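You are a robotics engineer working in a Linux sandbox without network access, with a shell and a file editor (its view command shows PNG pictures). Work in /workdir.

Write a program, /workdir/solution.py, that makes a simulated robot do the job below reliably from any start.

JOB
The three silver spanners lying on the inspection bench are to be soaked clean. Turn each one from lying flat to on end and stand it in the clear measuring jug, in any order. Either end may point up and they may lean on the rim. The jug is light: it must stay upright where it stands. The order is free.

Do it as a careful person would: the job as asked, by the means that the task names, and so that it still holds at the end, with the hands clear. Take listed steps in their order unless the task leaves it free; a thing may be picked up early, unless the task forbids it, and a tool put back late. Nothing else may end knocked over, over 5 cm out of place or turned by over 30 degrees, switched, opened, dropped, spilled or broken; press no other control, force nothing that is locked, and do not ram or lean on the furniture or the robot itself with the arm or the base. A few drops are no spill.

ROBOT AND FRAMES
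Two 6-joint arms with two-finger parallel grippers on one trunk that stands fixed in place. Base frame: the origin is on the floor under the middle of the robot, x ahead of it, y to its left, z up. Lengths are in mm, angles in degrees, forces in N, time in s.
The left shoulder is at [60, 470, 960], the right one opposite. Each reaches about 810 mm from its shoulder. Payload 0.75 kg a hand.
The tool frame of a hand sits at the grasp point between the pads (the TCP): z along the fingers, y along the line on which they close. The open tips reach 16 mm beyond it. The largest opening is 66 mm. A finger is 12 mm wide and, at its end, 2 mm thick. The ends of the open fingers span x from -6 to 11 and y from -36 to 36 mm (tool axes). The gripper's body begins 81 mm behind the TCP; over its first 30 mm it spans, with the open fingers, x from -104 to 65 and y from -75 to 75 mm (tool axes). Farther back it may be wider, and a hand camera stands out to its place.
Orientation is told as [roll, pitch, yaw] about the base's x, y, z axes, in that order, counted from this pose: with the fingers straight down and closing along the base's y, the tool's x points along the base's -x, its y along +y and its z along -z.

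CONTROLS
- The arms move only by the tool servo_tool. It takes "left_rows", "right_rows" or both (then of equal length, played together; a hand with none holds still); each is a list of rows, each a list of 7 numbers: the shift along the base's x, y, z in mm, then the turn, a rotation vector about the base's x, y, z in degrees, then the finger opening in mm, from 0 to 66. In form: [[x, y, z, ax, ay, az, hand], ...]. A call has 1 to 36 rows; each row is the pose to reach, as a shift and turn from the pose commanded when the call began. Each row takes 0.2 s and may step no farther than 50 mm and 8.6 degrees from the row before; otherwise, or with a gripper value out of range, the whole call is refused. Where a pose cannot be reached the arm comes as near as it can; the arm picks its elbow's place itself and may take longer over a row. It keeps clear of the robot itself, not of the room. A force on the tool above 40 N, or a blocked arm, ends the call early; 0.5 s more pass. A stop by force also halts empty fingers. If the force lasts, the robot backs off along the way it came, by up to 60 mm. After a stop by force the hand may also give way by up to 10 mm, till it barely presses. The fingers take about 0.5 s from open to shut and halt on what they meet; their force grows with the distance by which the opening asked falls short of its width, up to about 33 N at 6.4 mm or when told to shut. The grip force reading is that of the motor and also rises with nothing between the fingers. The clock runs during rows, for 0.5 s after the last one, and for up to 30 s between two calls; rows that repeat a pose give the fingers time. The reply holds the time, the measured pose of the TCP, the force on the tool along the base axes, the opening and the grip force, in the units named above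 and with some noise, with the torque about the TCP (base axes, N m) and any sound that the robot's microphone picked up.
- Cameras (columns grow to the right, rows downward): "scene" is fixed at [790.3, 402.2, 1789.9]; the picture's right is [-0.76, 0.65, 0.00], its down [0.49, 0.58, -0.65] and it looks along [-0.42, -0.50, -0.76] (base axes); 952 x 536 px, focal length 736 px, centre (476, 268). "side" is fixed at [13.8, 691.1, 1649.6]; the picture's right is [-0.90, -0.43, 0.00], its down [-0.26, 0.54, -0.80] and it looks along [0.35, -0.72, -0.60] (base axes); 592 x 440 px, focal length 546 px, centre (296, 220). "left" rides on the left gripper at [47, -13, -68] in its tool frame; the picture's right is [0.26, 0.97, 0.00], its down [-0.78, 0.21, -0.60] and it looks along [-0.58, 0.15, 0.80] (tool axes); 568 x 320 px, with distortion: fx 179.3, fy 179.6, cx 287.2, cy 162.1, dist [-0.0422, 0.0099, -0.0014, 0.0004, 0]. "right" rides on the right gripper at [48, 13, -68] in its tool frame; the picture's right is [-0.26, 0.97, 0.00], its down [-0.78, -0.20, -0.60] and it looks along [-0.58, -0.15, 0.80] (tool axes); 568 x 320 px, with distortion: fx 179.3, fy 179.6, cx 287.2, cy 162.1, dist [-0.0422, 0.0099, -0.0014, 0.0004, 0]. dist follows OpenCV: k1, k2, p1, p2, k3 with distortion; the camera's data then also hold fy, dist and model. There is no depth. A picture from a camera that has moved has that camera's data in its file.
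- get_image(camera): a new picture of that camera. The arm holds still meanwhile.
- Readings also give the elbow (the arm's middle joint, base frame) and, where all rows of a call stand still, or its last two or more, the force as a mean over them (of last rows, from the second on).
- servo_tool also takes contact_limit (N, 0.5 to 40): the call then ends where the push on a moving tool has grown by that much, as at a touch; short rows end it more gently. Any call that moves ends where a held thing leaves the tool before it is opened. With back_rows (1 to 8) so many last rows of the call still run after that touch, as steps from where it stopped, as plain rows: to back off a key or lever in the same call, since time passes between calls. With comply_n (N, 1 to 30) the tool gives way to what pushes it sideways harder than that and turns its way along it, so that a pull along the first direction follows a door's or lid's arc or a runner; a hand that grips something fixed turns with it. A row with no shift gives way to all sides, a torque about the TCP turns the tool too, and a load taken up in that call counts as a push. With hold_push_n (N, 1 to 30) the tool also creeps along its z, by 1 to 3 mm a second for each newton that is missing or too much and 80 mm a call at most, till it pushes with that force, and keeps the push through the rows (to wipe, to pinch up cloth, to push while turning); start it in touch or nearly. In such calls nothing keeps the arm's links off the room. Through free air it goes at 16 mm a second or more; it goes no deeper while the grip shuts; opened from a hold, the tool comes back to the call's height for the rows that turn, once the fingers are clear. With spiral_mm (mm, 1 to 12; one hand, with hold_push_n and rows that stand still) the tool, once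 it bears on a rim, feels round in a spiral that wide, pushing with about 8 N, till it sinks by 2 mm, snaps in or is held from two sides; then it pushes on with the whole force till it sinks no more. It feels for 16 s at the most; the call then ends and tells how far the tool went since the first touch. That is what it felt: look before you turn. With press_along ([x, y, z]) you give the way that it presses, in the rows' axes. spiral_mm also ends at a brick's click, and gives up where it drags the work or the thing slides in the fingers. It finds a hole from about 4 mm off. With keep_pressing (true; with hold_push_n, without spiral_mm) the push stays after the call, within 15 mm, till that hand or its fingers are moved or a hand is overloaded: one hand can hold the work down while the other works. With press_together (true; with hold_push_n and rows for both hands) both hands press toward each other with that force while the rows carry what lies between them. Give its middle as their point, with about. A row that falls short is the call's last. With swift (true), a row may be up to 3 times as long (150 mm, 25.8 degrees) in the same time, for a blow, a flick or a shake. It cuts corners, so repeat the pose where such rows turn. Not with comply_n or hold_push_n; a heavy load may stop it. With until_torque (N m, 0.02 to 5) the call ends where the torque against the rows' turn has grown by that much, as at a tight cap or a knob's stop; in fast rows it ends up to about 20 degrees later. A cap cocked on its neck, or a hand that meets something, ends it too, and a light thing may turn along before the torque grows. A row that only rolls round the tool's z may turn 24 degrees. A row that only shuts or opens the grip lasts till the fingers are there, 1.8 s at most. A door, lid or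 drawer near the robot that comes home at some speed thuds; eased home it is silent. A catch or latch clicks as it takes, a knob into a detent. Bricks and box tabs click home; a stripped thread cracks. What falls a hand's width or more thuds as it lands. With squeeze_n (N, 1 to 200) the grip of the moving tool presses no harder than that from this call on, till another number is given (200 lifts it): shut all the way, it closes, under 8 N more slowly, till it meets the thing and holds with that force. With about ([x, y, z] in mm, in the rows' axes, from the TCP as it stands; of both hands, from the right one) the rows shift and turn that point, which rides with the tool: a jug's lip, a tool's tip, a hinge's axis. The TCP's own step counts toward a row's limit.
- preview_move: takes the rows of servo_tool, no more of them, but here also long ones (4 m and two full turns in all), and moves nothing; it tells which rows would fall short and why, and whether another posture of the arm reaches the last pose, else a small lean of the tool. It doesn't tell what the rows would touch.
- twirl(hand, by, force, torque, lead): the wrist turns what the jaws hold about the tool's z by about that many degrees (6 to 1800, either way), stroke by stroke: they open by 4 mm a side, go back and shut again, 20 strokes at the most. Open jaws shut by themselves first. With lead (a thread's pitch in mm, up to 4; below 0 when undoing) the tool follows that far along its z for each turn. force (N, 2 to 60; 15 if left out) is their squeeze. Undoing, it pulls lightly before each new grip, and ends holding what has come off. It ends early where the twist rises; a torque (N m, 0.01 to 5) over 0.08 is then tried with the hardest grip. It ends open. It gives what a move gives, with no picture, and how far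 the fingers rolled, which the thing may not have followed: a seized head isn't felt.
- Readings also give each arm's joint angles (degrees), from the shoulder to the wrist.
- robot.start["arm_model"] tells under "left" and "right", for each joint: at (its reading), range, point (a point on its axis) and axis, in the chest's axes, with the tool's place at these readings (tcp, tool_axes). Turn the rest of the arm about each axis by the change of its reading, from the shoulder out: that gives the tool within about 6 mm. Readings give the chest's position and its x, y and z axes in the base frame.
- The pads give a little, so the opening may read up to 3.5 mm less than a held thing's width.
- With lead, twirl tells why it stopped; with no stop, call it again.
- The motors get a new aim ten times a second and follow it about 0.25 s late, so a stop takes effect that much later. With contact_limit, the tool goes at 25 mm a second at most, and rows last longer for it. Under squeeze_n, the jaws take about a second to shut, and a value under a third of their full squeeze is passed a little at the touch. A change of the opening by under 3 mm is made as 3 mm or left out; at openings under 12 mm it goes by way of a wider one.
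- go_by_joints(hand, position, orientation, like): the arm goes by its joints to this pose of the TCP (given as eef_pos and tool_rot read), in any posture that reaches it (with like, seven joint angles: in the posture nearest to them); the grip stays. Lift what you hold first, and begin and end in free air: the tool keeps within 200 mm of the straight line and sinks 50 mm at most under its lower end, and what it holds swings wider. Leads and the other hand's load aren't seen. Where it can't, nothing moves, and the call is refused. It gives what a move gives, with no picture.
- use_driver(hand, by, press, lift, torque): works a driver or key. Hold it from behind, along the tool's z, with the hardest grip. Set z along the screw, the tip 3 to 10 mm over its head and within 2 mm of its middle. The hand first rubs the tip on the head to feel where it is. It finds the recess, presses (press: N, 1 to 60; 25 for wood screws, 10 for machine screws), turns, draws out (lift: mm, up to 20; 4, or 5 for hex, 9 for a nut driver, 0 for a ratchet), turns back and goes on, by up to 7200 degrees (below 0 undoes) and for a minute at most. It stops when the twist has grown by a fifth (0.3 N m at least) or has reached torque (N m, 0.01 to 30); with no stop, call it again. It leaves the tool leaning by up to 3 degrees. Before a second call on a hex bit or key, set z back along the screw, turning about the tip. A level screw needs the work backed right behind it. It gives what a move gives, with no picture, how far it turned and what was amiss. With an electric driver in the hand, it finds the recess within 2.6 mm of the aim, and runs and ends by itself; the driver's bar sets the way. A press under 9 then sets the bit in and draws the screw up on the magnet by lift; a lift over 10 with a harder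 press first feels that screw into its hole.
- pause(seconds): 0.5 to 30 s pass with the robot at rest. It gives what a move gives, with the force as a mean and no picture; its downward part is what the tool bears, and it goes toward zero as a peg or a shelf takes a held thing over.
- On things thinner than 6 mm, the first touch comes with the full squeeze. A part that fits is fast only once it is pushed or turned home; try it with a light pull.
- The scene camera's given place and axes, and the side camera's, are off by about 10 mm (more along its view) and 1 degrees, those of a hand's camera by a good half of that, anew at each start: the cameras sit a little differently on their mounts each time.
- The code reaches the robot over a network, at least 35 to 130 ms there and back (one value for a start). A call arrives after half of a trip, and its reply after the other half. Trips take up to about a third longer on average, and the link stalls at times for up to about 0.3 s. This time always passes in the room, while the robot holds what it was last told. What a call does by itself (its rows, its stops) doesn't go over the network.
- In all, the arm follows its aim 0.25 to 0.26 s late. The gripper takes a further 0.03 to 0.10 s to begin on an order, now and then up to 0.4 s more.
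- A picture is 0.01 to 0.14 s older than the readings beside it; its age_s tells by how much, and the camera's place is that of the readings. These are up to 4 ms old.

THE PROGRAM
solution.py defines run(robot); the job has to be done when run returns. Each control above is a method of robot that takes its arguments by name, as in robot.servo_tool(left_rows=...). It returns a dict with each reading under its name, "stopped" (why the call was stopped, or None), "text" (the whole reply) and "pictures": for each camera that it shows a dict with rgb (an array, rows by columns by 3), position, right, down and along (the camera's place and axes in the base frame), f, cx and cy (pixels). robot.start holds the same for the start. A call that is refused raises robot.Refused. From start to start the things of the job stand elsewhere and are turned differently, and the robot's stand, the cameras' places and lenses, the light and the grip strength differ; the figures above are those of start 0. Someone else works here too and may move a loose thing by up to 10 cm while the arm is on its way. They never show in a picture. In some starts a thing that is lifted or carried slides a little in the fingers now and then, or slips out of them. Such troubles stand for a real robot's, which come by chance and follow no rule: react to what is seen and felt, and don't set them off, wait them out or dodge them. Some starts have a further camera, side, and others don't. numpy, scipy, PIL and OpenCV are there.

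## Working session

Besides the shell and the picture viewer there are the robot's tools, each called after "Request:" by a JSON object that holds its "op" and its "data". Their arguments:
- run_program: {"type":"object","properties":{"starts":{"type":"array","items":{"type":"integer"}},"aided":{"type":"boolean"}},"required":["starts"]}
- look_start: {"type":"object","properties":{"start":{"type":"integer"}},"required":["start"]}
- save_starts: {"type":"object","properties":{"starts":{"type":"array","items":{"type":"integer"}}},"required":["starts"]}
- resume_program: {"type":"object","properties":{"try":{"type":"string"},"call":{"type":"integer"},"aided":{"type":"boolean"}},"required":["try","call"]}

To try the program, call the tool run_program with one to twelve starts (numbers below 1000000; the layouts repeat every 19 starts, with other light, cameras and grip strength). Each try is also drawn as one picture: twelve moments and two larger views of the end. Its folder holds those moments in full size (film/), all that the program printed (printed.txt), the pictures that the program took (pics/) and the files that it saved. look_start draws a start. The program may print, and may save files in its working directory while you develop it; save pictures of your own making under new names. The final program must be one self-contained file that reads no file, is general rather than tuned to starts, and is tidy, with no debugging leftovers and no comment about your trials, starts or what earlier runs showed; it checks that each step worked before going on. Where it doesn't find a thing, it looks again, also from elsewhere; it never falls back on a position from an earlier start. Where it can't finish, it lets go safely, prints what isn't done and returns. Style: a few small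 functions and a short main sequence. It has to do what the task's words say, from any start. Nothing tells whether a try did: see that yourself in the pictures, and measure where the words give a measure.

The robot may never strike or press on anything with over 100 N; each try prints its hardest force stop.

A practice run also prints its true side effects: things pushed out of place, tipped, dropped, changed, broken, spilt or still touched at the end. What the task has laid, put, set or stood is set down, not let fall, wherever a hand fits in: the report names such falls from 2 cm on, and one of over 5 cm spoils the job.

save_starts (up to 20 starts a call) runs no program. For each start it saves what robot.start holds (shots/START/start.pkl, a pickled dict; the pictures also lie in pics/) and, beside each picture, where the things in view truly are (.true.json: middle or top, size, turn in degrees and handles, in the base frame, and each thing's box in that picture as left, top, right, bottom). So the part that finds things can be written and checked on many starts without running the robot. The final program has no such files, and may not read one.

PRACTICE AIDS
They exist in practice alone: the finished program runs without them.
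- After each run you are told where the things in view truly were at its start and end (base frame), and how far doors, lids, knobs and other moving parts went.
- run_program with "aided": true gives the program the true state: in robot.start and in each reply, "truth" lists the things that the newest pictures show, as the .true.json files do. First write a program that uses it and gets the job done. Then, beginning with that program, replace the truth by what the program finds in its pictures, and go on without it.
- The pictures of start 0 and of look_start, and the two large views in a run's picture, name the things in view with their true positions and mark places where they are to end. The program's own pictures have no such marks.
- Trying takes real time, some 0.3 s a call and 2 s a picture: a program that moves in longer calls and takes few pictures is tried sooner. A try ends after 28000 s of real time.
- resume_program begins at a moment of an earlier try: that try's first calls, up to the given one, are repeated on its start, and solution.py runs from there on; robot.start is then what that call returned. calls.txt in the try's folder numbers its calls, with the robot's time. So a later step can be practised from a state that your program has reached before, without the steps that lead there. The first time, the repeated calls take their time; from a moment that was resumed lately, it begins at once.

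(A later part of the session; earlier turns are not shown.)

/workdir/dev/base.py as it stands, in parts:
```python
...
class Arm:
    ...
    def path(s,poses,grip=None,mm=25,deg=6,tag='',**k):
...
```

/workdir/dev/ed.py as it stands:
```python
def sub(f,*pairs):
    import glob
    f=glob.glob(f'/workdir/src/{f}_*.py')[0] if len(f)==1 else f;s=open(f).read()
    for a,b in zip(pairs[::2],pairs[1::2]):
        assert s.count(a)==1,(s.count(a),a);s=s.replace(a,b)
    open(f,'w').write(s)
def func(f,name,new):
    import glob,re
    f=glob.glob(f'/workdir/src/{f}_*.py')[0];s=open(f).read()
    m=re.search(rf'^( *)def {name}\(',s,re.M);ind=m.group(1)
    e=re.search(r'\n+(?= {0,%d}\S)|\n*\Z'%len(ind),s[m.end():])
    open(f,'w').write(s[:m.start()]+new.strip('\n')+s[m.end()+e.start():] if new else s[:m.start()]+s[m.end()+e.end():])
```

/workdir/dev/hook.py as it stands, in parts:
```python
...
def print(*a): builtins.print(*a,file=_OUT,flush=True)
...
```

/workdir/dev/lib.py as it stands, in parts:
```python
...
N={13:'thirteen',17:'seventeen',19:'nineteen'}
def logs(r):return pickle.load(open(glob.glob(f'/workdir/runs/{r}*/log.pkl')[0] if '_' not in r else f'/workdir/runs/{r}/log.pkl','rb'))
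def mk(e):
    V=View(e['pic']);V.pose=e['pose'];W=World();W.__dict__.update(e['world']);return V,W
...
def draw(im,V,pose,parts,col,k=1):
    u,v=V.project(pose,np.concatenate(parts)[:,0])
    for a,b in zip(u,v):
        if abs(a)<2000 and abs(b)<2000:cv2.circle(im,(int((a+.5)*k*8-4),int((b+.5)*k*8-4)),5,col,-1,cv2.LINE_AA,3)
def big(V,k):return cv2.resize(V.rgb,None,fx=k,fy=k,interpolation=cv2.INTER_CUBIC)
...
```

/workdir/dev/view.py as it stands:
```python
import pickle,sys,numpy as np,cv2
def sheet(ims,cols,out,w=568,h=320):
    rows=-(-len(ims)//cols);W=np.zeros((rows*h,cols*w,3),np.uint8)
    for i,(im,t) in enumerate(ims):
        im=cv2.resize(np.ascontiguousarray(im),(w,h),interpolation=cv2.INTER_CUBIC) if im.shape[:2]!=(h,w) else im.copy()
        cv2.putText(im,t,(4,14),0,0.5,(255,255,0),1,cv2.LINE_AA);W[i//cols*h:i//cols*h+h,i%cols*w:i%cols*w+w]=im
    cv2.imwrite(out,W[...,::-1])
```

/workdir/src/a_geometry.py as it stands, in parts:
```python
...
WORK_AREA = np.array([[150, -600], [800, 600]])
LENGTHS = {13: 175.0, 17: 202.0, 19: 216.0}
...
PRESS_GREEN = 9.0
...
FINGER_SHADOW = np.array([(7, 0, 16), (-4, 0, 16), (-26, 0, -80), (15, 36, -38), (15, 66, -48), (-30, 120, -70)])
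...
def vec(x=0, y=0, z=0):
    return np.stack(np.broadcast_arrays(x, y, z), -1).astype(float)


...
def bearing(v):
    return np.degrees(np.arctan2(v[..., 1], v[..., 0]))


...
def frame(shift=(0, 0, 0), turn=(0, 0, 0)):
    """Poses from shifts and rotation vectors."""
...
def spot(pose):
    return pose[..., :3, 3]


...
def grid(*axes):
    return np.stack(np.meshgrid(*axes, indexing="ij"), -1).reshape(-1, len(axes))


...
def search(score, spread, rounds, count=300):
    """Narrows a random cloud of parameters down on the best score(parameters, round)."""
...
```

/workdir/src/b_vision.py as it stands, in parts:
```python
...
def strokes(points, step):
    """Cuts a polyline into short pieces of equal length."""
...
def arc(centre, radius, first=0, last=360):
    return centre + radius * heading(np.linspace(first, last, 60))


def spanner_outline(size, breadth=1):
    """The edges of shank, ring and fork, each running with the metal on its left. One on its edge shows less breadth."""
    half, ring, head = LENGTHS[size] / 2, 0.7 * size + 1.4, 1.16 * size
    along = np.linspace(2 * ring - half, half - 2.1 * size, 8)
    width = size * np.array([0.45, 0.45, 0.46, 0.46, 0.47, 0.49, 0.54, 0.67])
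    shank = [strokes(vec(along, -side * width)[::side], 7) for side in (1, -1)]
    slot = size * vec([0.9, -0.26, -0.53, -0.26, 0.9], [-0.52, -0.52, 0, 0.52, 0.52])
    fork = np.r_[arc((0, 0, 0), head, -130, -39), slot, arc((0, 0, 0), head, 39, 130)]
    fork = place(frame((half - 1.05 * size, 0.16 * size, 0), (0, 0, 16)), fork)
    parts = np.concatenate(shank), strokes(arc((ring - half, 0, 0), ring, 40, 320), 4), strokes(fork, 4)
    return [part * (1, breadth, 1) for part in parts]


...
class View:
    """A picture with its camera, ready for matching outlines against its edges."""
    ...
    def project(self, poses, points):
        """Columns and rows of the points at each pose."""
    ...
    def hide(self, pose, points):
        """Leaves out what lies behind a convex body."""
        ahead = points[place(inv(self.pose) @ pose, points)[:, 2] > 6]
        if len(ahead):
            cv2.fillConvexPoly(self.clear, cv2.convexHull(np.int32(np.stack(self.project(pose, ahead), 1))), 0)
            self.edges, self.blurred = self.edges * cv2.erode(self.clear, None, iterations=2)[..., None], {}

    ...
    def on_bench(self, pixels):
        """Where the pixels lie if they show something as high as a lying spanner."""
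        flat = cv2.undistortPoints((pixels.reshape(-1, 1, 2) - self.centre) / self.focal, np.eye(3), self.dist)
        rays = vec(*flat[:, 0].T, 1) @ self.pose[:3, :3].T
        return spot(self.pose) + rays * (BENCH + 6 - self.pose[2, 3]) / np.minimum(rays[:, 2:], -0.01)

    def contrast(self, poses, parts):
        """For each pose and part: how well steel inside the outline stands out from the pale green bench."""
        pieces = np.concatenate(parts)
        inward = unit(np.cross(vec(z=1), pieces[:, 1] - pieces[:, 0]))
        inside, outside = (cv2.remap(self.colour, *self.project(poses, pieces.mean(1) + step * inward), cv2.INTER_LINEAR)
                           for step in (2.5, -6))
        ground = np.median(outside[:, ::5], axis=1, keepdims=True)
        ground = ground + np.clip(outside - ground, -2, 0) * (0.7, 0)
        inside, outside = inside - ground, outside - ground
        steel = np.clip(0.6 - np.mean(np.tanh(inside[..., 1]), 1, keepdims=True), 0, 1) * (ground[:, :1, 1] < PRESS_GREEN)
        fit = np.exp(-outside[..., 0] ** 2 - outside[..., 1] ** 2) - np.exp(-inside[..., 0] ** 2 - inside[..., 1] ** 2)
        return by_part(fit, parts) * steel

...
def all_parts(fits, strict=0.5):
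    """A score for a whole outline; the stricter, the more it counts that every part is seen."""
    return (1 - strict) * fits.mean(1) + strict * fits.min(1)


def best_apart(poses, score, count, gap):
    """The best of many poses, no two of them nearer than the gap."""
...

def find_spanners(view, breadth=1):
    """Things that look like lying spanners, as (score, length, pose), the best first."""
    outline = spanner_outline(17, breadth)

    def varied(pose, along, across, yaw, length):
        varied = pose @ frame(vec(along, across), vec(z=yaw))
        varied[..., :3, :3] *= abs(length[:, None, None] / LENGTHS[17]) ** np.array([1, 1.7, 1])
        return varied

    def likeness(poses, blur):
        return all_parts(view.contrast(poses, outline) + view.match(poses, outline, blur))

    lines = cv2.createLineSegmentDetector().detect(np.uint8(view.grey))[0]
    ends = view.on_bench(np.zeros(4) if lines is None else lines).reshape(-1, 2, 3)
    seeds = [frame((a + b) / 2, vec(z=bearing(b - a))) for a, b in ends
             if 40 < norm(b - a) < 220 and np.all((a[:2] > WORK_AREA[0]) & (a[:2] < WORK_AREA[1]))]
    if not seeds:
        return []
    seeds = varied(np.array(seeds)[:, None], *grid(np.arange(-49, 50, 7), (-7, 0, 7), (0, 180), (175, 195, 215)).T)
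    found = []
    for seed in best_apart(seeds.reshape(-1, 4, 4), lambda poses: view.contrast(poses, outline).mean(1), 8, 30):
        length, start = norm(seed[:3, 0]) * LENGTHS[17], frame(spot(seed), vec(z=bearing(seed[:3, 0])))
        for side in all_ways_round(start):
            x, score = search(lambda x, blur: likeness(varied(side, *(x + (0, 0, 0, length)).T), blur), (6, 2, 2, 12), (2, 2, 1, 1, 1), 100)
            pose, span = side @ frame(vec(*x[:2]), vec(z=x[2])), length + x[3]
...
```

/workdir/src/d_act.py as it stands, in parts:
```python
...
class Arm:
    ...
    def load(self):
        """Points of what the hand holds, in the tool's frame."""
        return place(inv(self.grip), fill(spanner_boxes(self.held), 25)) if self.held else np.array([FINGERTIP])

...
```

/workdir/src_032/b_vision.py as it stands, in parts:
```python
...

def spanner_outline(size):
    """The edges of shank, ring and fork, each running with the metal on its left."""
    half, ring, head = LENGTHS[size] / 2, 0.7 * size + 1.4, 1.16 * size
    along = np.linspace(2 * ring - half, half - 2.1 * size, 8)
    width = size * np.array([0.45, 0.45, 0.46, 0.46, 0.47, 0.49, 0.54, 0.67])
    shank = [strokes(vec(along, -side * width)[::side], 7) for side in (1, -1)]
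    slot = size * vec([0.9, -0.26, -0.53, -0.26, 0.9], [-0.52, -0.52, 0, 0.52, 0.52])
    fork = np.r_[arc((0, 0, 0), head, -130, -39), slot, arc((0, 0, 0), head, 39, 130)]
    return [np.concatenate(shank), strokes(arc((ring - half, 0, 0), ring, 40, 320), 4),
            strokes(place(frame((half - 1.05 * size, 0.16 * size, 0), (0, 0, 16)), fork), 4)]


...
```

View /tmp/s.png

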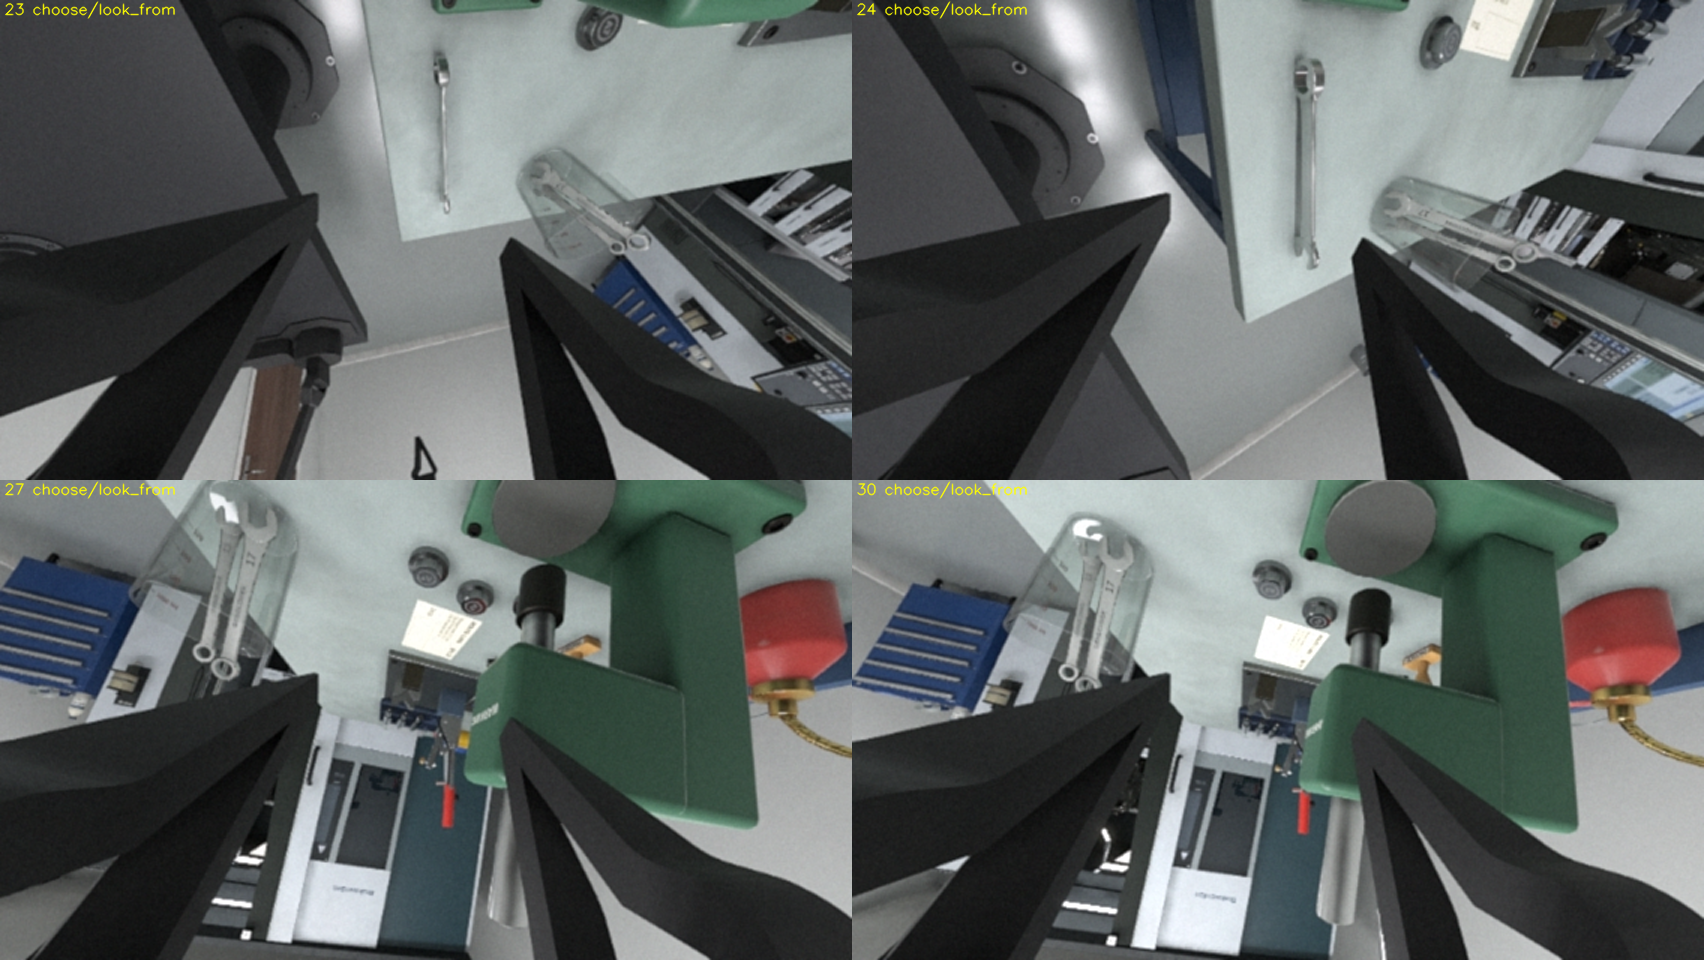

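```bash
cd /workdir/dev; cat lib.py; ls ../runs/036_start346; ls ../runs/036_start346/pics | grep -c scene; grep -n "pic scene" ../runs/036_start346/out.txt | cut -c1-120
```

```text
import sys,time,pickle,glob;sys.path.insert(0,'/workdir/dev')
from view import sheet
exec(''.join(open(f).read() for f in sorted(glob.glob('/workdir/src/*.py'))))
np.set_printoptions(precision=1,suppress=True,linewidth=200);cv2.setNumThreads(1)
N={13:'thirteen',17:'seventeen',19:'nineteen'}
def logs(r):return pickle.load(open(glob.glob(f'/workdir/runs/{r}*/log.pkl')[0] if '_' not in r else f'/workdir/runs/{r}/log.pkl','rb'))
def mk(e):
    V=View(e['pic']);V.pose=e['pose'];W=World();W.__dict__.update(e['world']);return V,W
def tj(e):
    J=e['truth']['measuring'];return frame(np.array(J['centre'])-15*heading(J['yaw'])-vec(z=72),vec(z=J['yaw']))
def draw(im,V,pose,parts,col,k=1):
    u,v=V.project(pose,np.concatenate(parts)[:,0])
    for a,b in zip(u,v):
        if abs(a)<2000 and abs(b)<2000:cv2.circle(im,(int((a+.5)*k*8-4),int((b+.5)*k*8-4)),5,col,-1,cv2.LINE_AA,3)
def big(V,k):return cv2.resize(V.rgb,None,fx=k,fy=k,interpolation=cv2.INTER_CUBIC)
def djug(im,V,J,col,k=1):draw(im,V,J,jug_outline(spot(inv(J)@V.pose)),col,k)
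calls.txt
film
film.png
log.pkl
out.txt
pics
printed.txt
solution.py
16
1:  #1 pic scene 
306:  #170 pic scene 
321:  #178 pic scene 
335:  #186 pic scene 
349:  #194 pic scene 
363:  #202 pic scene 
377:  #210 pic scene 
```

```bash
cd /workdir; export OMP_NUM_THREADS=1 OPENBLAS_NUM_THREADS=1; cp -r src src_036
cat > /tmp/e.py <<'EOF'
import sys;sys.path.insert(0,'/workdir/dev')
from ed import *
sub('b','''def spanner_outline(size, breadth=1):
    """The edges of shank, ring and fork, each running with the metal on its left. One on its edge shows less breadth."""''','''def spanner_outline(size):
    """The edges of shank, ring and fork, each running with the metal on its left."""''',
'''    parts = np.concatenate(shank), strokes(arc((ring - half, 0, 0), ring, 40, 320), 4), strokes(fork, 4)
    return [part * (1, breadth, 1) for part in parts]''','''    return [np.concatenate(shank), strokes(arc((ring - half, 0, 0), ring, 40, 320), 4), strokes(fork, 4)]''',
'def contrast(self, poses, parts):','def contrast(self, poses, parts, margin=6):',
'for step in (2.5, -6))','for step in (2.5, -margin))',
'''def find_spanners(view, breadth=1):
    """Things that look like lying spanners, as (score, length, pose), the best first."""
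    outline = spanner_outline(17, breadth)
''','''def find_lines(view):
    """Poses along the straight edges on the bench that could be those of a shank."""
    lines = cv2.createLineSegmentDetector().detect(np.uint8(view.grey))[0]
    ends = view.on_bench(np.zeros(4) if lines is None else lines).reshape(-1, 2, 3)
    return [frame((a + b) / 2, vec(z=bearing(b - a))) for a, b in ends
            if 40 < norm(b - a) < 220 and np.all((a[:2] > WORK_AREA[0]) & (a[:2] < WORK_AREA[1]))]


def find_streaks(view, size):
    """A spanner on its edge shows as a streak with bare bench all round; yields such places as (score, pose)."""
    end = vec(LENGTHS[size] / 2 - 12)
    outline = [strokes([a * end - vec(y=2.5 * np.sign(b - a)), b * end - vec(y=2.5 * np.sign(b - a))], 4) for a, b in ((-1, 1), (1, -1))]
    outline += [strokes(arc(end, 2.5, -90, 90) * side, 0.4) for side in (1, -1)]

    def likeness(poses):
        return all_parts(view.contrast(poses, outline, 24))

    seeds = [line @ frame(shift) for line in find_lines(view) for shift in grid(range(-60, 61, 6), (-2, 0, 2), [0])]
    for seed in best_apart(np.array(seeds), likeness, 4, 30) if seeds else []:
        x, score = search(lambda x, _: likeness(seed @ frame(x * (1, 1, 0), x * (0, 0, 1))), (6, 2, 1.5), (2, 1, 1), 100)
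        yield score, seed @ frame(x * (1, 1, 0), x * (0, 0, 1))


def find_spanners(view):
    """Things that look like lying spanners, as (score, length, pose), the best first."""
    outline = spanner_outline(17)
''','''    lines = cv2.createLineSegmentDetector().detect(np.uint8(view.grey))[0]
    ends = view.on_bench(np.zeros(4) if lines is None else lines).reshape(-1, 2, 3)
    seeds = [frame((a + b) / 2, vec(z=bearing(b - a))) for a, b in ends
             if 40 < norm(b - a) < 220 and np.all((a[:2] > WORK_AREA[0]) & (a[:2] < WORK_AREA[1]))]
    if not seeds:''','''    seeds = find_lines(view)
    if not seeds:''')
EOF
python3 /tmp/e.py
cd dev; ls ../runs/036_start346/pics | grep scene | head -30 | tr '\n' ' '; cat ../runs/036_start346/pics/*scene.json | head -c 600; echo
grep -l -E "\[(thirt|seven|ninet) \[[^]]*\] y-?[0-9]+ t(8[5-9]|9[0-5]) z-?[01]\]" ../runs/*/out.txt | while read f; do grep -H -o -E "\[(thirt|seven|ninet) \[ ?[0-9]+ +-?[0-9]+ +8[67][0-9]\] y-?[0-9]+ t(8[0-9]|9[0-9]) z-?[01]\]" $f | head -2; done
```

```text
000_scene.json 000_scene.png 001_scene.json 001_scene.png 201_scene.json 201_scene.png 209_scene.json 209_scene.png 217_scene.json 217_scene.png 225_scene.json 225_scene.png 233_scene.json 233_scene.png 241_scene.json 241_scene.png {"position": [777.7, -646.9, 1655.5], "right": [0.7787, 0.6274, 0.0], "down": [0.393, -0.4877, -0.7795], "along": [-0.4891, 0.607, -0.6264], "f": 736.3, "cx": 476.0, "cy": 268.0, "age_s": 0.089}{"position": [777.7, -646.9, 1655.5], "right": [0.7787, 0.6274, 0.0], "down": [0.393, -0.4877, -0.7795], "along": [-0.4891, 0.607, -0.6264], "f": 736.3, "cx": 476.0, "cy": 268.0, "age_s": 0.066}{"position": [777.7, -646.9, 1655.5], "right": [0.7787, 0.6274, 0.0], "down": [0.393, -0.4877, -0.7795], "along": [-0.4891, 0.607, -0.6264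], "f": 736.3, "cx": 476.0, "cy": 268.0, "age_s": 0.12}{"position": [777.7
```

```bash
cd /workdir/dev; export OMP_NUM_THREADS=1 OPENBLAS_NUM_THREADS=1
cat > t_onedge.py <<'EOF'
from lib import *
import json
L=logs(sys.argv[1]);s=int(sys.argv[2])
def one(i):
    if isinstance(i,str):
        e=L[-1];W=mk(e)[1];V=View(dict(json.load(open(i[:-3]+'json')),rgb=cv2.imread(i)[...,::-1]));o=i[-14:]
    else:
        e=L[i];V,W=mk(e);o=f"{i} {e['who'][:6]}"
        for side in (1,-1):V.hide(e['tool'],(FINGER_SHADOW+vec(y=e['open']/2))*(1,side,1))
    t=time.time()
    return o+' '+' '.join(f"{sc:.2f}@{(spot(P)-e['truth'][N[s]]['centre'])[:2].round()}" for sc,P in find_streaks(V,s) if sc>0.1)+f' {time.time()-t:.1f}s'
from multiprocessing import Pool
print('\n'.join(x for x in Pool(2).map(one,list(range(int(sys.argv[3]),len(L)))+sorted(glob.glob(f'../runs/{sys.argv[1]}/pics/[12]*_s*.png'))) if '@' in x or 'choose' in x or 'png' in x))
EOF
python3 t_onedge.py 036_start346 19 23
python3 - <<'EOF'
import pickle,glob,sys
sys.path.insert(0,'.')
from lib import *
for f in sorted(glob.glob('../runs/0[123]*/log.pkl')):
    try:L=pickle.load(open(f,'rb'))
    except Exception as x:continue
    o={}
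    for i,e in enumerate(L):
        for s,n in N.items():
            t=e.get('truth',{}).get(n)
            if t and t['centre'][2]<890 and 20<t['tilt']<160 and e['held']!=s:o.setdefault(s,[]).append(i)
    if o:print(f,{k:(v[0],v[-1]) for k,v in o.items()})
EOF
```

```text
23 choose 0.61@[-7. -4.] 0.31@[ -6. -55.] 0.28@[ 362. -287.] 0.17@[-228.   12.] 0.2s
24 choose 0.52@[261. 110.] 0.52@[ 21. -26.] 0.46@[ 280. -128.] 0.52@[258. 107.] 0.2s
25 look_c 0.42@[270. 445.] 0.42@[258. 119.] 0.38@[269. 187.] 0.30@[225. 397.] 0.1s
26 grasp/ 0.28@[220. 435.] 0.28@[279. 164.] 0.18@[264. 393.] 0.32@[213. 384.] 0.1s
27 choose 0.50@[ 243. -114.] 0.46@[233. 116.] 0.41@[ 277. -135.] 0.49@[260. 187.] 0.2s
28 look_c 0.49@[227. 320.] 0.43@[186. 219.] 0.24@[216. 298.] 0.29@[267. 387.] 0.2s
29 grasp/ 0.33@[271. 154.] 0.45@[251. 464.] 0.27@[251. 147.] 0.24@[331. 207.] 0.2s
30 choose 0.47@[ 238. -113.] 0.44@[226. 115.] 0.40@[ 245. -115.] 0.29@[ 326. -170.] 0.2s
31 choose 0.24@[ 330. -228.] 0.16@[157. 495.] 0.11@[203. -63.] 0.22@[ 284. -198.] 0.2s
32 choose 0.55@[346. 377.] 0.42@[302. 429.] 0.41@[281. 190.] 0.45@[233. 116.] 0.2s
33 choose 0.26@[165. 484.] 0.24@[138. 461.] 0.21@[-20. -10.] 0.22@[268. 509.] 0.2s
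34 choose 0.35@[ 310. -387.] 0.33@[ -22. -364.] 0.30@[  -4. -365.] 0.23@[  41. -363.] 0.1s
35 next_s 0.52@[-163.   70.] 0.48@[-165.   74.] 0.47@[-156.   57.] 0.24@[205. 503.] 0.2s
36 next_s 0.43@[ 316. -357.] 0.28@[ -11. -366.] 0.31@[ 297. -404.] 0.30@[  29. -369.] 0.1s
37 next_s 0.29@[152. 481.] 0.22@[266. 508.] 0.21@[-19.  -7.] 0.14@[244. 506.] 0.2s
38 next_s 0.72@[ 394. -344.] 0.61@[ 339. -356.] 0.61@[ 337. -357.] 0.40@[-16.  37.] 0.2s
39 next_s 0.49@[-164.   57.] 0.44@[-152.   40.] 0.45@[-159.   51.] 0.22@[ 36. -92.] 0.2s
40 next_s 0.38@[ 298. -381.] 0.28@[  43. -364.] 0.26@[ 320. -347.] 0.33@[ 326. -276.] 0.1s
41 next_s 0.25@[150. 464.] 0.21@[-23.  -7.] 0.21@[-151.  313.] 0.19@[262. 508.] 0.2s
42 next_s 0.50@[165. 180.] 0.37@[179. 208.] 0.32@[204. 297.] 0.29@[243. 157.] 0.2s
43 next_s 0.60@[  6. -43.] 0.56@[ 3. -8.] 0.52@[-166.   78.] 0.51@[-171.   85.] 0.2s
44 next_s 0.41@[-2.  9.] 0.41@[17. 38.] 0.25@[124.  33.] 0.27@[-208. -129.] 0.2s
/201_scene.png 0.57@[348. 292.] 0.70@[-11.  10.] 0.36@[309. 403.] 0.44@[169. -12.] 0.3s
s/202_side.png 0.87@[ -1. -12.] 0.42@[  3. -78.] 0.58@[-1.  2.] 0.37@[-87. -52.] 0.2s
/209_scene.png 0.57@[346. 294.] 0.70@[-10.  10.] 0.41@[306. 393.] 0.36@[336. 336.] 0.5s
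s/210_side.png 0.87@[ -0. -11.] 0.73@[-2. -5.] 0.42@[ 228. -125.] 0.34@[-87. -55.] 0.2s
/217_scene.png 0.57@[347. 292.] 0.69@[-11.  12.] 0.37@[316. 393.] 0.35@[335. 335.] 0.3s
s/218_side.png 0.87@[ -1. -11.] 0.42@[  2. -76.] 0.66@[-1.  0.] 0.45@[ 226. -121.] 0.2s
/225_scene.png 0.57@[347. 292.] 0.69@[-11.   7.] 0.49@[345. 259.] 0.38@[319. 392.] 0.3s
s/226_side.png 0.87@[ -0. -11.] 0.43@[  1. -76.] 0.75@[-0. -5.] 0.44@[ 221. -138.] 0.2s
/233_scene.png 0.57@[348. 292.] 0.68@[-11.   8.] 0.35@[325. 371.] 0.36@[307. 392.] 0.3s
s/234_side.png 0.86@[ -1. -11.] 0.47@[ 226. -120.] 0.43@[  3. -78.] 0.59@[-1.  3.] 0.2s
/241_scene.png 0.69@[-10.  10.] 0.57@[346. 293.] 0.37@[308. 388.] 0.34@[333. 335.] 0.3s
s/242_side.png 0.87@[ -1. -12.] 0.42@[  1. -76.] 0.59@[-0.  1.] 0.87@[ -1. -11.] 0.3sTraceback (most recent call last):
  File "<stdin>", line 10, in <module>
AttributeError: 'list' object has no attribute 'get'
```

```bash
cd /workdir/dev; export OMP_NUM_THREADS=1 OPENBLAS_NUM_THREADS=1
cat > /tmp/e.py <<'EOF'
import sys;sys.path.insert(0,'/workdir/dev')
from ed import *
sub('b','def contrast(self, poses, parts, margin=6):','def contrast(self, poses, parts):','for step in (2.5, -margin))','for step in (2.5, -6))')
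func('b','find_streaks','''
def find_streaks(view, size):
    """A spanner on its edge shows as a streak with bare bench all round; yields such places as (score, pose)."""
    end = vec(LENGTHS[size] / 2 - 3)
    cap = arc(end, 24, -90, 90)
    middle, around = strokes([-end, end], 4)[:, 0], strokes(np.r_[cap, -cap, cap[:1]], 4)[:, 0]
    rough = np.tanh(cv2.morphologyEx(view.colour[..., 0], cv2.MORPH_GRADIENT, None) / 0.6) ** 2

    def likeness(poses):
        ground = cv2.remap(view.colour * view.clear[..., None], *view.project(poses, around), cv2.INTER_LINEAR)
        usual = np.median(ground[:, ::9], axis=1, keepdims=True)
        bare = np.exp(-np.sum(((ground - usual) / 1.6) ** 4, 2)).mean(1) ** 6 * (1 < usual[:, 0, 1]) * (usual[:, 0, 1] < PRESS_GREEN)
        on, off = (cv2.remap(rough, *view.project(poses, points), cv2.INTER_LINEAR).mean(1) for points in (middle, around))
        return on * (1 - off) ** 3 * bare

    seeds = [line @ frame(grid(range(-60, 61, 6), (-2, 2), [0])) for line in find_lines(view)]
    for seed in best_apart(np.concatenate(seeds), likeness, 3, 60) if seeds else []:
        x, score = search(lambda x, _: likeness(seed @ frame(x * (1, 1, 0), x * (0, 0, 1))), (6, 2, 1.5), (2, 1, 1), 100)
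        yield score, seed @ frame(x * (1, 1, 0), x * (0, 0, 1))
''')
EOF
python3 /tmp/e.py; sed -i 's/if sc>0.1/if sc>0.05/' t_onedge.py; python3 t_onedge.py 036_start346 19 23
python3 - <<'EOF'
import pickle,glob,sys
sys.path.insert(0,'.')
from lib import *
for f in sorted(glob.glob('../runs/0[123]*/log.pkl')):
    try:L=pickle.load(open(f,'rb'))
    except Exception as x:continue
    o={}
    for i,e in enumerate(L):
        if not isinstance(e,dict) or not isinstance(e.get('truth'),dict):continue
        for s,n in N.items():
            t=e.get('truth',{}).get(n)
            if t and t['centre'][2]<890 and 20<t['tilt']<160 and e['held']!=s:o.setdefault(s,[]).append(i)
    if o:print(f,{k:(v[0],v[-1]) for k,v in o.items()})
EOF
```

```text
23 choose 0.65@[ -6. -11.] 0.52@[-85. -37.] 0.50@[-83.  -2.] 0.4s
24 choose 0.50@[-2.  0.] 0.22@[ -5. -58.] 0.21@[ -28. -192.] 0.4s
27 choose 0.38@[308. -98.] 0.23@[253. -71.] 0.08@[230. 127.] 0.2s
30 choose 0.34@[304. -97.] 0.24@[255. -71.] 0.15@[ 269. -148.] 0.3s
31 choose 0.22@[198. -53.] 0.12@[230. -82.] 0.3s
32 choose 0.13@[289. 419.] 0.08@[242. 133.] 0.09@[240.   1.] 0.3s
33 choose 0.18@[242. -97.] 0.2s
34 choose 0.08@[ -57. -585.] 0.07@[-247. -696.] 0.2s
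36 next_s 0.08@[ -44. -595.] 0.07@[-247. -701.] 0.1s
37 next_s 0.30@[212. -69.] 0.20@[240. -90.] 0.2s
38 next_s 0.09@[ -33. -551.] 0.2s
39 next_s 0.14@[193. 447.] 0.12@[  -5. -113.] 0.12@[367. 396.] 0.2s
40 next_s 0.08@[ -55. -592.] 0.07@[-246. -700.] 0.2s
41 next_s 0.26@[196. -61.] 0.21@[ 247. -100.] 0.2s
42 next_s 0.12@[-24. -30.] 0.12@[ 29. -66.] 0.07@[170. -22.] 0.2s
43 next_s 0.27@[-13.   2.] 0.14@[  7. -56.] 0.17@[  27. -144.] 0.2s
44 next_s 0.09@[ -41. -664.] 0.08@[ -84. -460.] 0.06@[  10. -652.] 0.2s
/201_scene.png 0.72@[316. 347.] 0.77@[-6. -6.] 0.41@[256. -44.] 0.3s
s/202_side.png 0.73@[ -2. -19.] 0.53@[-81. -88.] 0.50@[ -1. -56.] 0.2s
/209_scene.png 0.72@[315. 350.] 0.77@[-6. -6.] 0.40@[255. -40.] 0.2s
s/210_side.png 0.73@[ -2. -19.] 0.53@[-81. -84.] 0.31@[225. -56.] 0.2s
/217_scene.png 0.72@[315. 350.] 0.77@[-6. -6.] 0.44@[ 90. -20.] 0.3s
s/218_side.png 0.73@[ -2. -19.] 0.53@[-81. -86.] 0.50@[  1. -57.] 0.3s
/225_scene.png 0.72@[314. 354.] 0.77@[-6. -6.] 0.40@[255. -44.] 0.4s
s/226_side.png 0.72@[ -1. -12.] 0.52@[-81. -85.] 0.51@[  2. -57.] 0.3s
/233_scene.png 0.72@[315. 350.] 0.76@[-7. -1.] 0.40@[256. -44.] 0.2s
s/234_side.png 0.73@[ -2. -19.] 0.52@[-81. -87.] 0.56@[  1. -47.] 0.3s
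/241_scene.png 0.72@[315. 350.] 0.77@[-7. -1.] 0.40@[256. -44.] 0.2s
s/242_side.png 0.73@[ -1. -19.] 0.52@[-81. -86.] 0.51@[ -0. -58.] 0.2s
../runs/019_start4/log.pkl {19: (7, 8)}
../runs/021_start4/log.pkl {19: (0, 27)}
../runs/022_start4/log.pkl {17: (34, 48)}
../runs/036_start346/log.pkl {19: (23, 44)}
```

```bash
cd /workdir/dev; export OMP_NUM_THREADS=1 OPENBLAS_NUM_THREADS=1
cat > /tmp/t.py <<'EOF'
import sys;sys.path.insert(0,'/workdir/dev')
from lib import *
import json
ims=[]
for i in ('201_scene','202_side'):
    f=f'/workdir/runs/036_start346/pics/{i}.png'
    V=View(dict(json.load(open(f[:-3]+'json')),rgb=cv2.imread(f)[...,::-1]));im=big(V,1).copy()
    for sc,P in find_streaks(V,19):
        cap=arc(vec(105),24,-90,90);draw(im,V,P,[strokes(np.r_[cap,-cap,cap[:1]],8)],(255,0,0))
    ims.append((im,i))
sheet(ims,2,'/tmp/s.png',952,536)
for r,s in (('019_start4',19),('021_start4',19),('022_start4',17)):
    L=logs(r);print(r,[(i,e['who'][:5],e['truth'][N[s]]['tilt'],int(e['truth'][N[s]]['centre'][2])) for i,e in enumerate(L) if e['truth'][N[s]]['centre'][2]<890 and 20<e['truth'][N[s]]['tilt']<160 and e['held']!=s])
EOF
python3 /tmp/t.py
```

```text
019_start4 [(7, '_run/', 90, 878), (8, '_run/', 90, 878)]
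021_start4 [(0, 'next_', 90, 878), (1, 'next_', 90, 878), (2, 'next_', 90, 878), (3, 'next_', 90, 878), (4, 'next_', 90, 878), (5, 'line_', 90, 878), (6, 'next_', 90, 878), (7, 'next_', 90, 878), (8, 'next_', 90, 878), (9, 'next_', 90, 878), (10, 'next_', 90, 878), (11, 'next_', 90, 878), (12, 'next_', 90, 878), (13, 'line_', 90, 878), (14, 'next_', 90, 878), (15, 'stand', 90, 878), (16, 'next_', 90, 878), (17, 'line_', 90, 878), (18, 'next_', 90, 878), (19, 'stand', 90, 878), (20, 'next_', 90, 878), (21, 'line_', 90, 878), (22, 'next_', 90, 878), (23, 'stand', 90, 878), (24, 'stand', 90, 878), (25, 'next_', 90, 878), (26, 'next_', 90, 878), (27, 'next_', 90, 878)]
022_start4 [(34, 'line_', 154, 837), (35, 'line_', 154, 837), (36, 'line_', 154, 837), (37, 'next_', 154, 837), (38, 'next_', 154, 837), (39, 'next_', 154, 837), (40, 'next_', 154, 837), (41, 'next_', 154, 837), (42, 'next_', 154, 837), (43, 'next_', 155, 837), (44, 'next_', 155, 837), (45, 'next_', 155, 837), (46, 'next_', 155, 837), (47, 'next_', 155, 837), (48, 'next_', 155, 837)]
```

View /tmp/s.png

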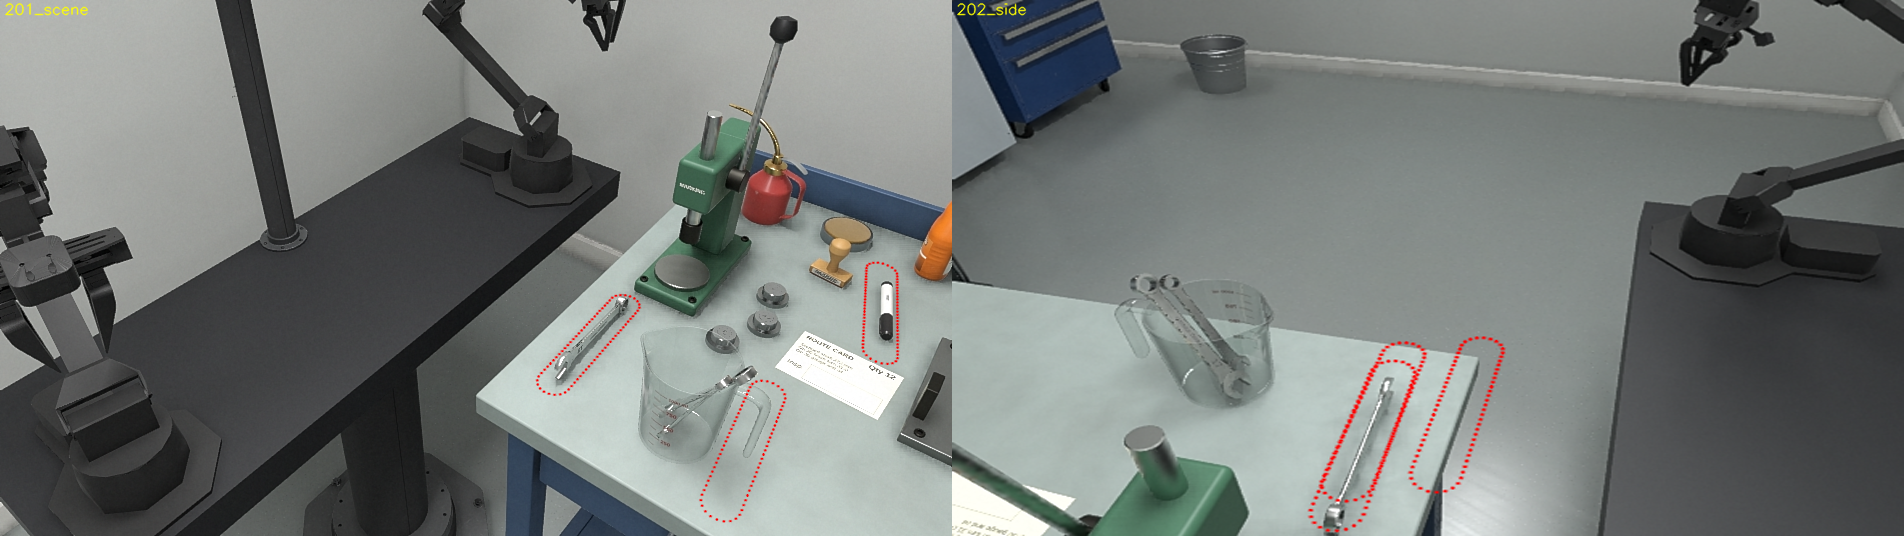

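```bash
cd /workdir/dev; export OMP_NUM_THREADS=1 OPENBLAS_NUM_THREADS=1
cat > /tmp/e.py <<'EOF'
import sys;sys.path.insert(0,'/workdir/dev')
from ed import *
func('b','find_streaks','''
def find_streaks(view, size):
    """A spanner on its edge shows as a streak with bare bench all round; yields such places as (score, pose)."""
    end = vec(LENGTHS[size] / 2 - 5)
    cap = arc(end, 26, -90, 90)
    middle, around = np.linspace(-end, end, 60), strokes(np.r_[cap, -cap, cap[:1]], 4)[:, 0]
    rough = np.tanh(cv2.morphologyEx(view.colour[..., 0], cv2.MORPH_GRADIENT, None) / 0.6) ** 2

    def likeness(poses):
        ground = cv2.remap(view.colour * view.clear[..., None], *view.project(poses, around), cv2.INTER_LINEAR)
        left, right = (ground[:, side * around[:, 1] > 0].mean(1) for side in (1, -1))
        bare = np.mean(norm(ground - (left + right)[:, None] / 2, axis=2) < 2, 1) ** 6 * np.exp(-(left - right)[:, 1] ** 2)
        on, off = (cv2.remap(rough, *view.project(poses, points), cv2.INTER_LINEAR) for points in (middle, around))
        return all_parts(on.reshape(-1, 10, 6).mean(2), 0.8) * (1 - off.mean(1)) ** 2 * bare * (left[:, 1] < PRESS_GREEN)

    seeds = [line @ frame(grid(range(-60, 61, 6), (-2, 2), [0])) for line in find_lines(view)]
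    for seed in best_apart(np.concatenate(seeds), likeness, 4, 40) if seeds else []:
        x, score = search(lambda x, _: likeness(seed @ frame(x * (1, 1, 0), x * (0, 0, 1))), (6, 2, 1.5), (2, 1, 1), 100)
        yield score, seed @ frame(x * (1, 1, 0), x * (0, 0, 1))
''')
EOF
python3 /tmp/e.py; sed -i 's/if sc>0.05/if sc>0.12/; s/\[12\]\*_s/2[0]*_s/' t_onedge.py; python3 t_onedge.py 036_start346 19 23; python3 t_onedge.py 021_start4 19 0
```

```text
23 choose 0.66@[ -5. -13.] 0.50@[ 290. -115.] 0.31@[-84. -88.] 0.27@[ 168. -175.] 0.2s
24 choose 0.57@[-4. -1.] 0.23@[250. 106.] 0.15@[  63. -561.] 0.14@[  25. -106.] 0.2s
25 look_c 0.14@[265. 440.] 0.1s
27 choose 0.27@[235. 112.] 0.24@[282. -93.] 0.20@[ 310. -108.] 0.18@[256. -80.] 0.2s
28 look_c 0.14@[228. 321.] 0.1s
30 choose 0.26@[288. -91.] 0.24@[ 198. -139.] 0.19@[214. -91.] 0.19@[ 241. -186.] 0.2s
31 choose 0.20@[234. -85.] 0.19@[ 254. -113.] 0.12@[204. -60.] 0.12@[ 292. -137.] 0.2s
32 choose 0.29@[ 355. -393.] 0.23@[286. 430.] 0.23@[ 388. -441.] 0.23@[ 353. -391.] 0.2s
33 choose 0.58@[266. 324.] 0.57@[306. 312.] 0.55@[388. 288.] 0.49@[180. 254.] 0.2s
34 choose 0.46@[ 131. -538.] 0.27@[ 336. -138.] 0.20@[ 338. -185.] 0.14@[ 332. -230.] 0.1s
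35 next_s 0.14@[  -0. -678.] 0.2s
36 next_s 0.29@[ 352. -142.] 0.25@[ 347. -181.] 0.16@[ 346. -226.] 0.16@[ 303. -385.] 0.1s
37 next_s 0.47@[176. 257.] 0.42@[201. 234.] 0.38@[228. 213.] 0.43@[289. 164.] 0.1s
38 next_s 0.37@[ 235. -582.] 0.31@[-151.  232.] 0.27@[-143.  139.] 0.34@[-142.   37.] 0.1s
39 next_s 0.57@[460. 116.] 0.53@[-221. -206.] 0.49@[407. 116.] 0.41@[362. 118.] 0.2s
40 next_s 0.33@[ 346. -136.] 0.24@[ 336. -170.] 0.15@[ 299. -383.] 0.18@[ 297. -422.] 0.1s
41 next_s 0.58@[169. 334.] 0.61@[404.  35.] 0.53@[313. 116.] 0.52@[352.  78.] 0.1s
42 next_s 0.34@[ 149. -253.] 0.31@[-27. -30.] 0.25@[215. -22.] 0.27@[ 125. -267.] 0.1s
43 next_s 0.36@[-15.   3.] 0.33@[ 11. -58.] 0.28@[ 194. -190.] 0.26@[ 237. -238.] 0.2s
44 next_s 0.29@[ 93. 152.] 0.22@[102.  20.] 0.22@[100.  80.] 0.18@[129.  23.] 0.1s
/201_scene.png 0.84@[-6. -6.] 0.49@[212.   3.] 0.27@[170. -15.] 0.37@[101. -42.] 0.2s
s/202_side.png 0.80@[  0. -18.] 0.40@[ 271. -174.] 0.37@[ 229. -137.] 0.46@[ 275. -103.] 0.2s
/209_scene.png 0.84@[-6. -6.] 0.39@[101. -42.] 0.48@[212.   3.] 0.18@[317. 344.] 0.2s
0 next_s 0.62@[ 274. -330.] 0.59@[ 132. -224.] 0.69@[-267. -244.] 0.60@[ 287. -346.] 0.2s
2 next_s 0.77@[-332.  572.] 0.74@[-329.  557.] 0.67@[346. 444.] 0.65@[-52.  10.] 0.3s
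3 next_s 0.42@[-281.  133.] 0.14@[-338.  141.] 0.14@[ 44. 118.] 0.13@[ 72. 169.] 0.3s
4 next_s 0.81@[248. 264.] 0.58@[ -6. 291.] 0.42@[184. 193.] 0.73@[267. 289.] 0.3s
5 line_u 0.33@[ 274. -693.] 0.28@[ 293. -714.] 0.30@[246.  44.] 0.53@[192.  30.] 0.4s
6 next_s 0.69@[ 202. -182.] 0.53@[ 349. -267.] 0.54@[ 283. -253.] 0.47@[ 235. -196.] 0.1s
7 next_s 0.50@[ 249. -240.] 0.44@[ 201. -196.] 0.46@[ 163. -182.] 0.40@[ 220. -241.] 0.1s
8 next_s 0.76@[350. 397.] 0.65@[-72.  -2.] 0.61@[214. -17.] 0.61@[314. 372.] 0.2s
9 next_s 0.71@[-247.  257.] 0.64@[-65.  -4.] 0.28@[226. 291.] 0.22@[-200.  252.] 0.2s
10 next_s 0.70@[-90.   9.] 0.46@[-11.   7.] 0.35@[ 126. -162.] 0.24@[-90. -49.] 0.1s
11 next_s 0.76@[-311. -319.] 0.53@[ 182. -210.] 0.42@[ 153. -186.] 0.33@[-73. -10.] 0.2s
12 next_s 0.64@[ 217. -422.] 0.38@[ 253. -303.] 0.46@[-207. -158.] 0.45@[216. -49.] 0.2s
13 line_u 0.35@[ 333. -454.] 0.51@[219.   2.] 0.35@[ 313. -435.] 0.28@[ 341. -462.] 0.1s
14 next_s 0.57@[ 209. -234.] 0.39@[ 158. -177.] 0.47@[ 192. -231.] 0.17@[  89. -450.] 0.1s
15 stand/ 0.37@[ 101. -649.] 0.23@[  35. -608.] 0.22@[  65. -607.] 0.32@[ 136. -648.] 0.1s
16 next_s 0.86@[ 194. -423.] 0.53@[ 190. -248.] 0.43@[ 137. -187.] 0.34@[  34. -420.] 0.1s
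17 line_u 0.55@[207.   5.] 0.26@[-251. -424.] 0.28@[-274. -506.] 0.25@[-263. -469.] 0.1s
18 next_s 0.55@[ 202. -230.] 0.37@[ 157. -175.] 0.39@[ 185. -230.] 0.16@[  85. -449.] 0.1s
19 stand/ 0.26@[   1. -618.] 0.39@[  49. -660.] 0.20@[ 124. -613.] 0.18@[ 228. -608.] 0.1s
20 next_s 0.53@[ 197. -260.] 0.35@[ 141. -195.] 0.34@[  31. -446.] 0.26@[   9. -507.] 0.1s
21 line_u 0.60@[ 120. -628.] 0.61@[ 128. -646.] 0.31@[ 101. -571.] 0.31@[ 168. -609.] 0.2s
22 next_s 0.54@[ 189. -252.] 0.40@[ 127. -183.] 0.37@[ 167. -244.] 0.20@[  38. -461.] 0.1s
23 stand/ 0.26@[  17. -613.] 0.25@[  65. -612.] 0.24@[ 106. -611.] 0.22@[ 197. -609.] 0.1s
24 stand/ 0.38@[ 319. -224.] 0.31@[ 273. -186.] 0.37@[ 291. -201.] 0.34@[ -66. -136.] 0.1s
25 next_s 0.57@[-16. -20.] 0.67@[291. 144.] 0.47@[ -79. -150.] 0.36@[  29. -148.] 0.1s
26 next_s 0.66@[263. -63.] 0.39@[ 23. -50.] 0.51@[226. -52.] 0.29@[ 309. -674.] 0.1s
27 next_s 0.59@[-244. -373.] 0.14@[  82. -165.] 0.1s
28 next_s 0.51@[383. -48.] 0.53@[ 283. -113.] 0.50@[ 256. -113.] 0.50@[309. -51.] 0.2s
29 next_s 0.63@[85. 87.] 0.76@[305.  78.] 0.43@[-297.  201.] 0.52@[-322.  106.] 0.1s
30 next_s 0.50@[ 76. 158.] 0.36@[277.  31.] 0.43@[212.   7.] 0.26@[-93. 389.] 0.1s
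31 line_u 0.52@[  50. -159.] 0.47@[-112. -287.] 0.31@[-287.   85.] 0.33@[231. -67.] 0.2s
32 next_s 0.58@[-6. 84.] 0.56@[-129.  326.] 0.55@[-101.  275.] 0.63@[ 205. -295.] 0.1s
33 stand/ 0.23@[274. 375.] 0.3s
34 next_s 0.54@[-2. 94.] 0.33@[139. 311.] 0.51@[267. 186.] 0.42@[-93. 281.] 0.2s
35 line_u 0.63@[-322.  173.] 0.55@[  42. -130.] 0.40@[249. -67.] 0.59@[-119.  407.] 0.2s
36 next_s 0.55@[23. 93.] 0.54@[-47. 290.] 0.51@[-68. 343.] 0.68@[ 177. -295.] 0.2s
37 stand/ 0.46@[-110.  398.] 0.27@[-84. 338.] 0.20@[23. 45.] 0.18@[61. 62.] 0.2s
38 next_s 0.70@[292. 217.] 0.44@[ -6. 142.] 0.41@[228. 410.] 0.42@[190. 470.] 0.1s
39 line_u 0.63@[-322.  128.] 0.36@[263. -71.] 0.36@[325. -83.] 0.33@[-153.  313.] 0.2s
40 next_s 0.54@[16. 86.] 0.56@[-65. 277.] 0.57@[-88. 329.] 0.66@[ 192. -291.] 0.1s
41 stand/ 0.18@[33. 49.] 0.15@[71. 57.] 0.17@[271. 363.] 0.2s
42 next_s 0.49@[  4. 128.] 0.60@[282. 200.] 0.42@[185. 389.] 0.40@[167. 311.] 0.2s
43 line_u 0.55@[  78. -143.] 0.32@[339. -83.] 0.33@[285. -73.] 0.32@[245.   7.] 0.3s
44 next_s 0.57@[-4. 78.] 0.54@[-132.  311.] 0.53@[-104.  263.] 0.59@[ 208. -283.] 0.1s
45 stand/ 0.26@[274. 382.] 0.14@[210. 150.] 0.1s
46 next_s 0.52@[  36. -276.] 0.54@[-8.  1.] 0.32@[ 184. -152.] 0.60@[287. -60.] 0.1s
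47 next_s 0.65@[ 148. -172.] 0.67@[ 132. -208.] 0.62@[ 181. -287.] 0.65@[ 123. -196.] 0.1s
48 next_s 0.39@[ 353. -336.] 0.36@[ 292. -305.] 0.50@[272. -53.] 0.45@[ 133. -322.] 0.1s
49 line_u 0.39@[259. -27.] 0.30@[293. -34.] 0.16@[ 282. -113.] 0.14@[254. -98.] 0.1s
50 next_s 0.79@[ 202. -378.] 0.48@[ 211. -298.] 0.41@[ 183. -263.] 0.28@[ -24. -437.] 0.1s
51 stand/ 0.17@[ 312. -408.] 0.2s
52 next_s 0.38@[ 175. -287.] 0.21@[ -13. -419.] 0.17@[  69. -226.] 0.13@[ 270. -105.] 0.1s
53 line_u 0.69@[292. -61.] 0.53@[253. -50.] 0.14@[ 356. -211.] 0.15@[ 307. -178.] 0.2s
54 next_s 0.49@[ 200. -297.] 0.28@[ -32. -444.] 0.43@[ 184. -275.] 0.19@[  69. -226.] 0.1s
55 stand/ 0.13@[269. -42.] 0.2s
56 stand/ 0.33@[ 193. -124.] 0.47@[299.  68.] 0.27@[ 279. -194.] 0.34@[ 239. -164.] 0.2s
57 next_s 0.70@[-253.  -47.] 0.46@[ 176. -121.] 0.55@[-15.  13.] 0.49@[ 263. -108.] 0.2s
58 next_s 0.62@[ 120. -188.] 0.62@[ 277. -313.] 0.41@[-14.  -3.] 0.52@[ 306. -341.] 0.2s
59 next_s 0.74@[-255.  -57.] 0.57@[-13.   8.] 0.48@[ 278. -117.] 0.46@[ 310. -266.] 0.2s
60 next_s 0.63@[ 252. -270.] 0.55@[ 110. -159.] 0.42@[-14.   3.] 0.36@[ 351. -234.] 0.2s
61 next_s 0.54@[-9. 17.] 0.41@[ 310. -210.] 0.32@[ 215. -115.] 0.31@[ 192. -185.] 0.3s
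62 next_s 0.40@[ 162. -434.] 0.40@[ 123. -288.] 0.46@[ 116. -109.] 0.36@[ 145. -370.] 0.2s
63 next_s 0.57@[2. 4.] 0.42@[ 305. -162.] 0.39@[ 253. -121.] 0.35@[ 236. -185.] 0.2s
64 next_s 0.84@[291. 220.] 0.85@[321. 258.] 0.47@[202. 192.] 0.64@[273.  69.] 0.2s
65 next_s 0.49@[218. 322.] 0.52@[242. 387.] 0.35@[313. 148.] 0.19@[-181.  242.] 0.2s
66 line_u 0.43@[ 333. -314.] 0.39@[ 372. -353.] 0.38@[ 313. -294.] 0.26@[ 297. -282.] 0.2s
67 next_s 0.77@[-334.  598.] 0.25@[-360.  537.] 0.24@[ 29. -10.] 0.22@[-467.  575.] 0.3s
68 next_s 0.23@[-18. 368.] 0.38@[32.  9.] 0.17@[-313.  611.] 0.13@[-323.  557.] 0.2s
69 next_s 0.33@[27. 19.] 0.23@[85. 20.] 0.22@[121.  19.] 0.25@[-480.  321.] 0.2s
71 next_s 0.40@[  57. -312.] 0.30@[ 111. -247.] 0.30@[ 153. -197.] 0.2s
72 next_s 0.23@[14. 27.] 0.18@[24. 23.] 0.2s
73 next_s 0.46@[  59. -314.] 0.34@[ 113. -250.] 0.34@[ 144. -214.] 0.1s
75 next_s 0.33@[-137.  689.] 0.34@[-149.  650.] 0.29@[-149.  409.] 0.23@[-148.  431.] 0.2s
76 next_s 0.29@[28. 18.] 0.20@[45.  9.] 0.2s
77 next_s 0.33@[ 105. -252.] 0.32@[ 154. -195.] 0.1s
79 next_s 0.54@[46. 21.] 0.18@[-23. 225.] 0.35@[26. 17.] 0.13@[-63. 435.] 0.2s
80 next_s 0.29@[ 147. -597.] 0.3s
81 next_s 0.28@[-201.  -66.] 0.13@[ 98. 476.] 0.13@[ 88. 524.] 0.3s
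```

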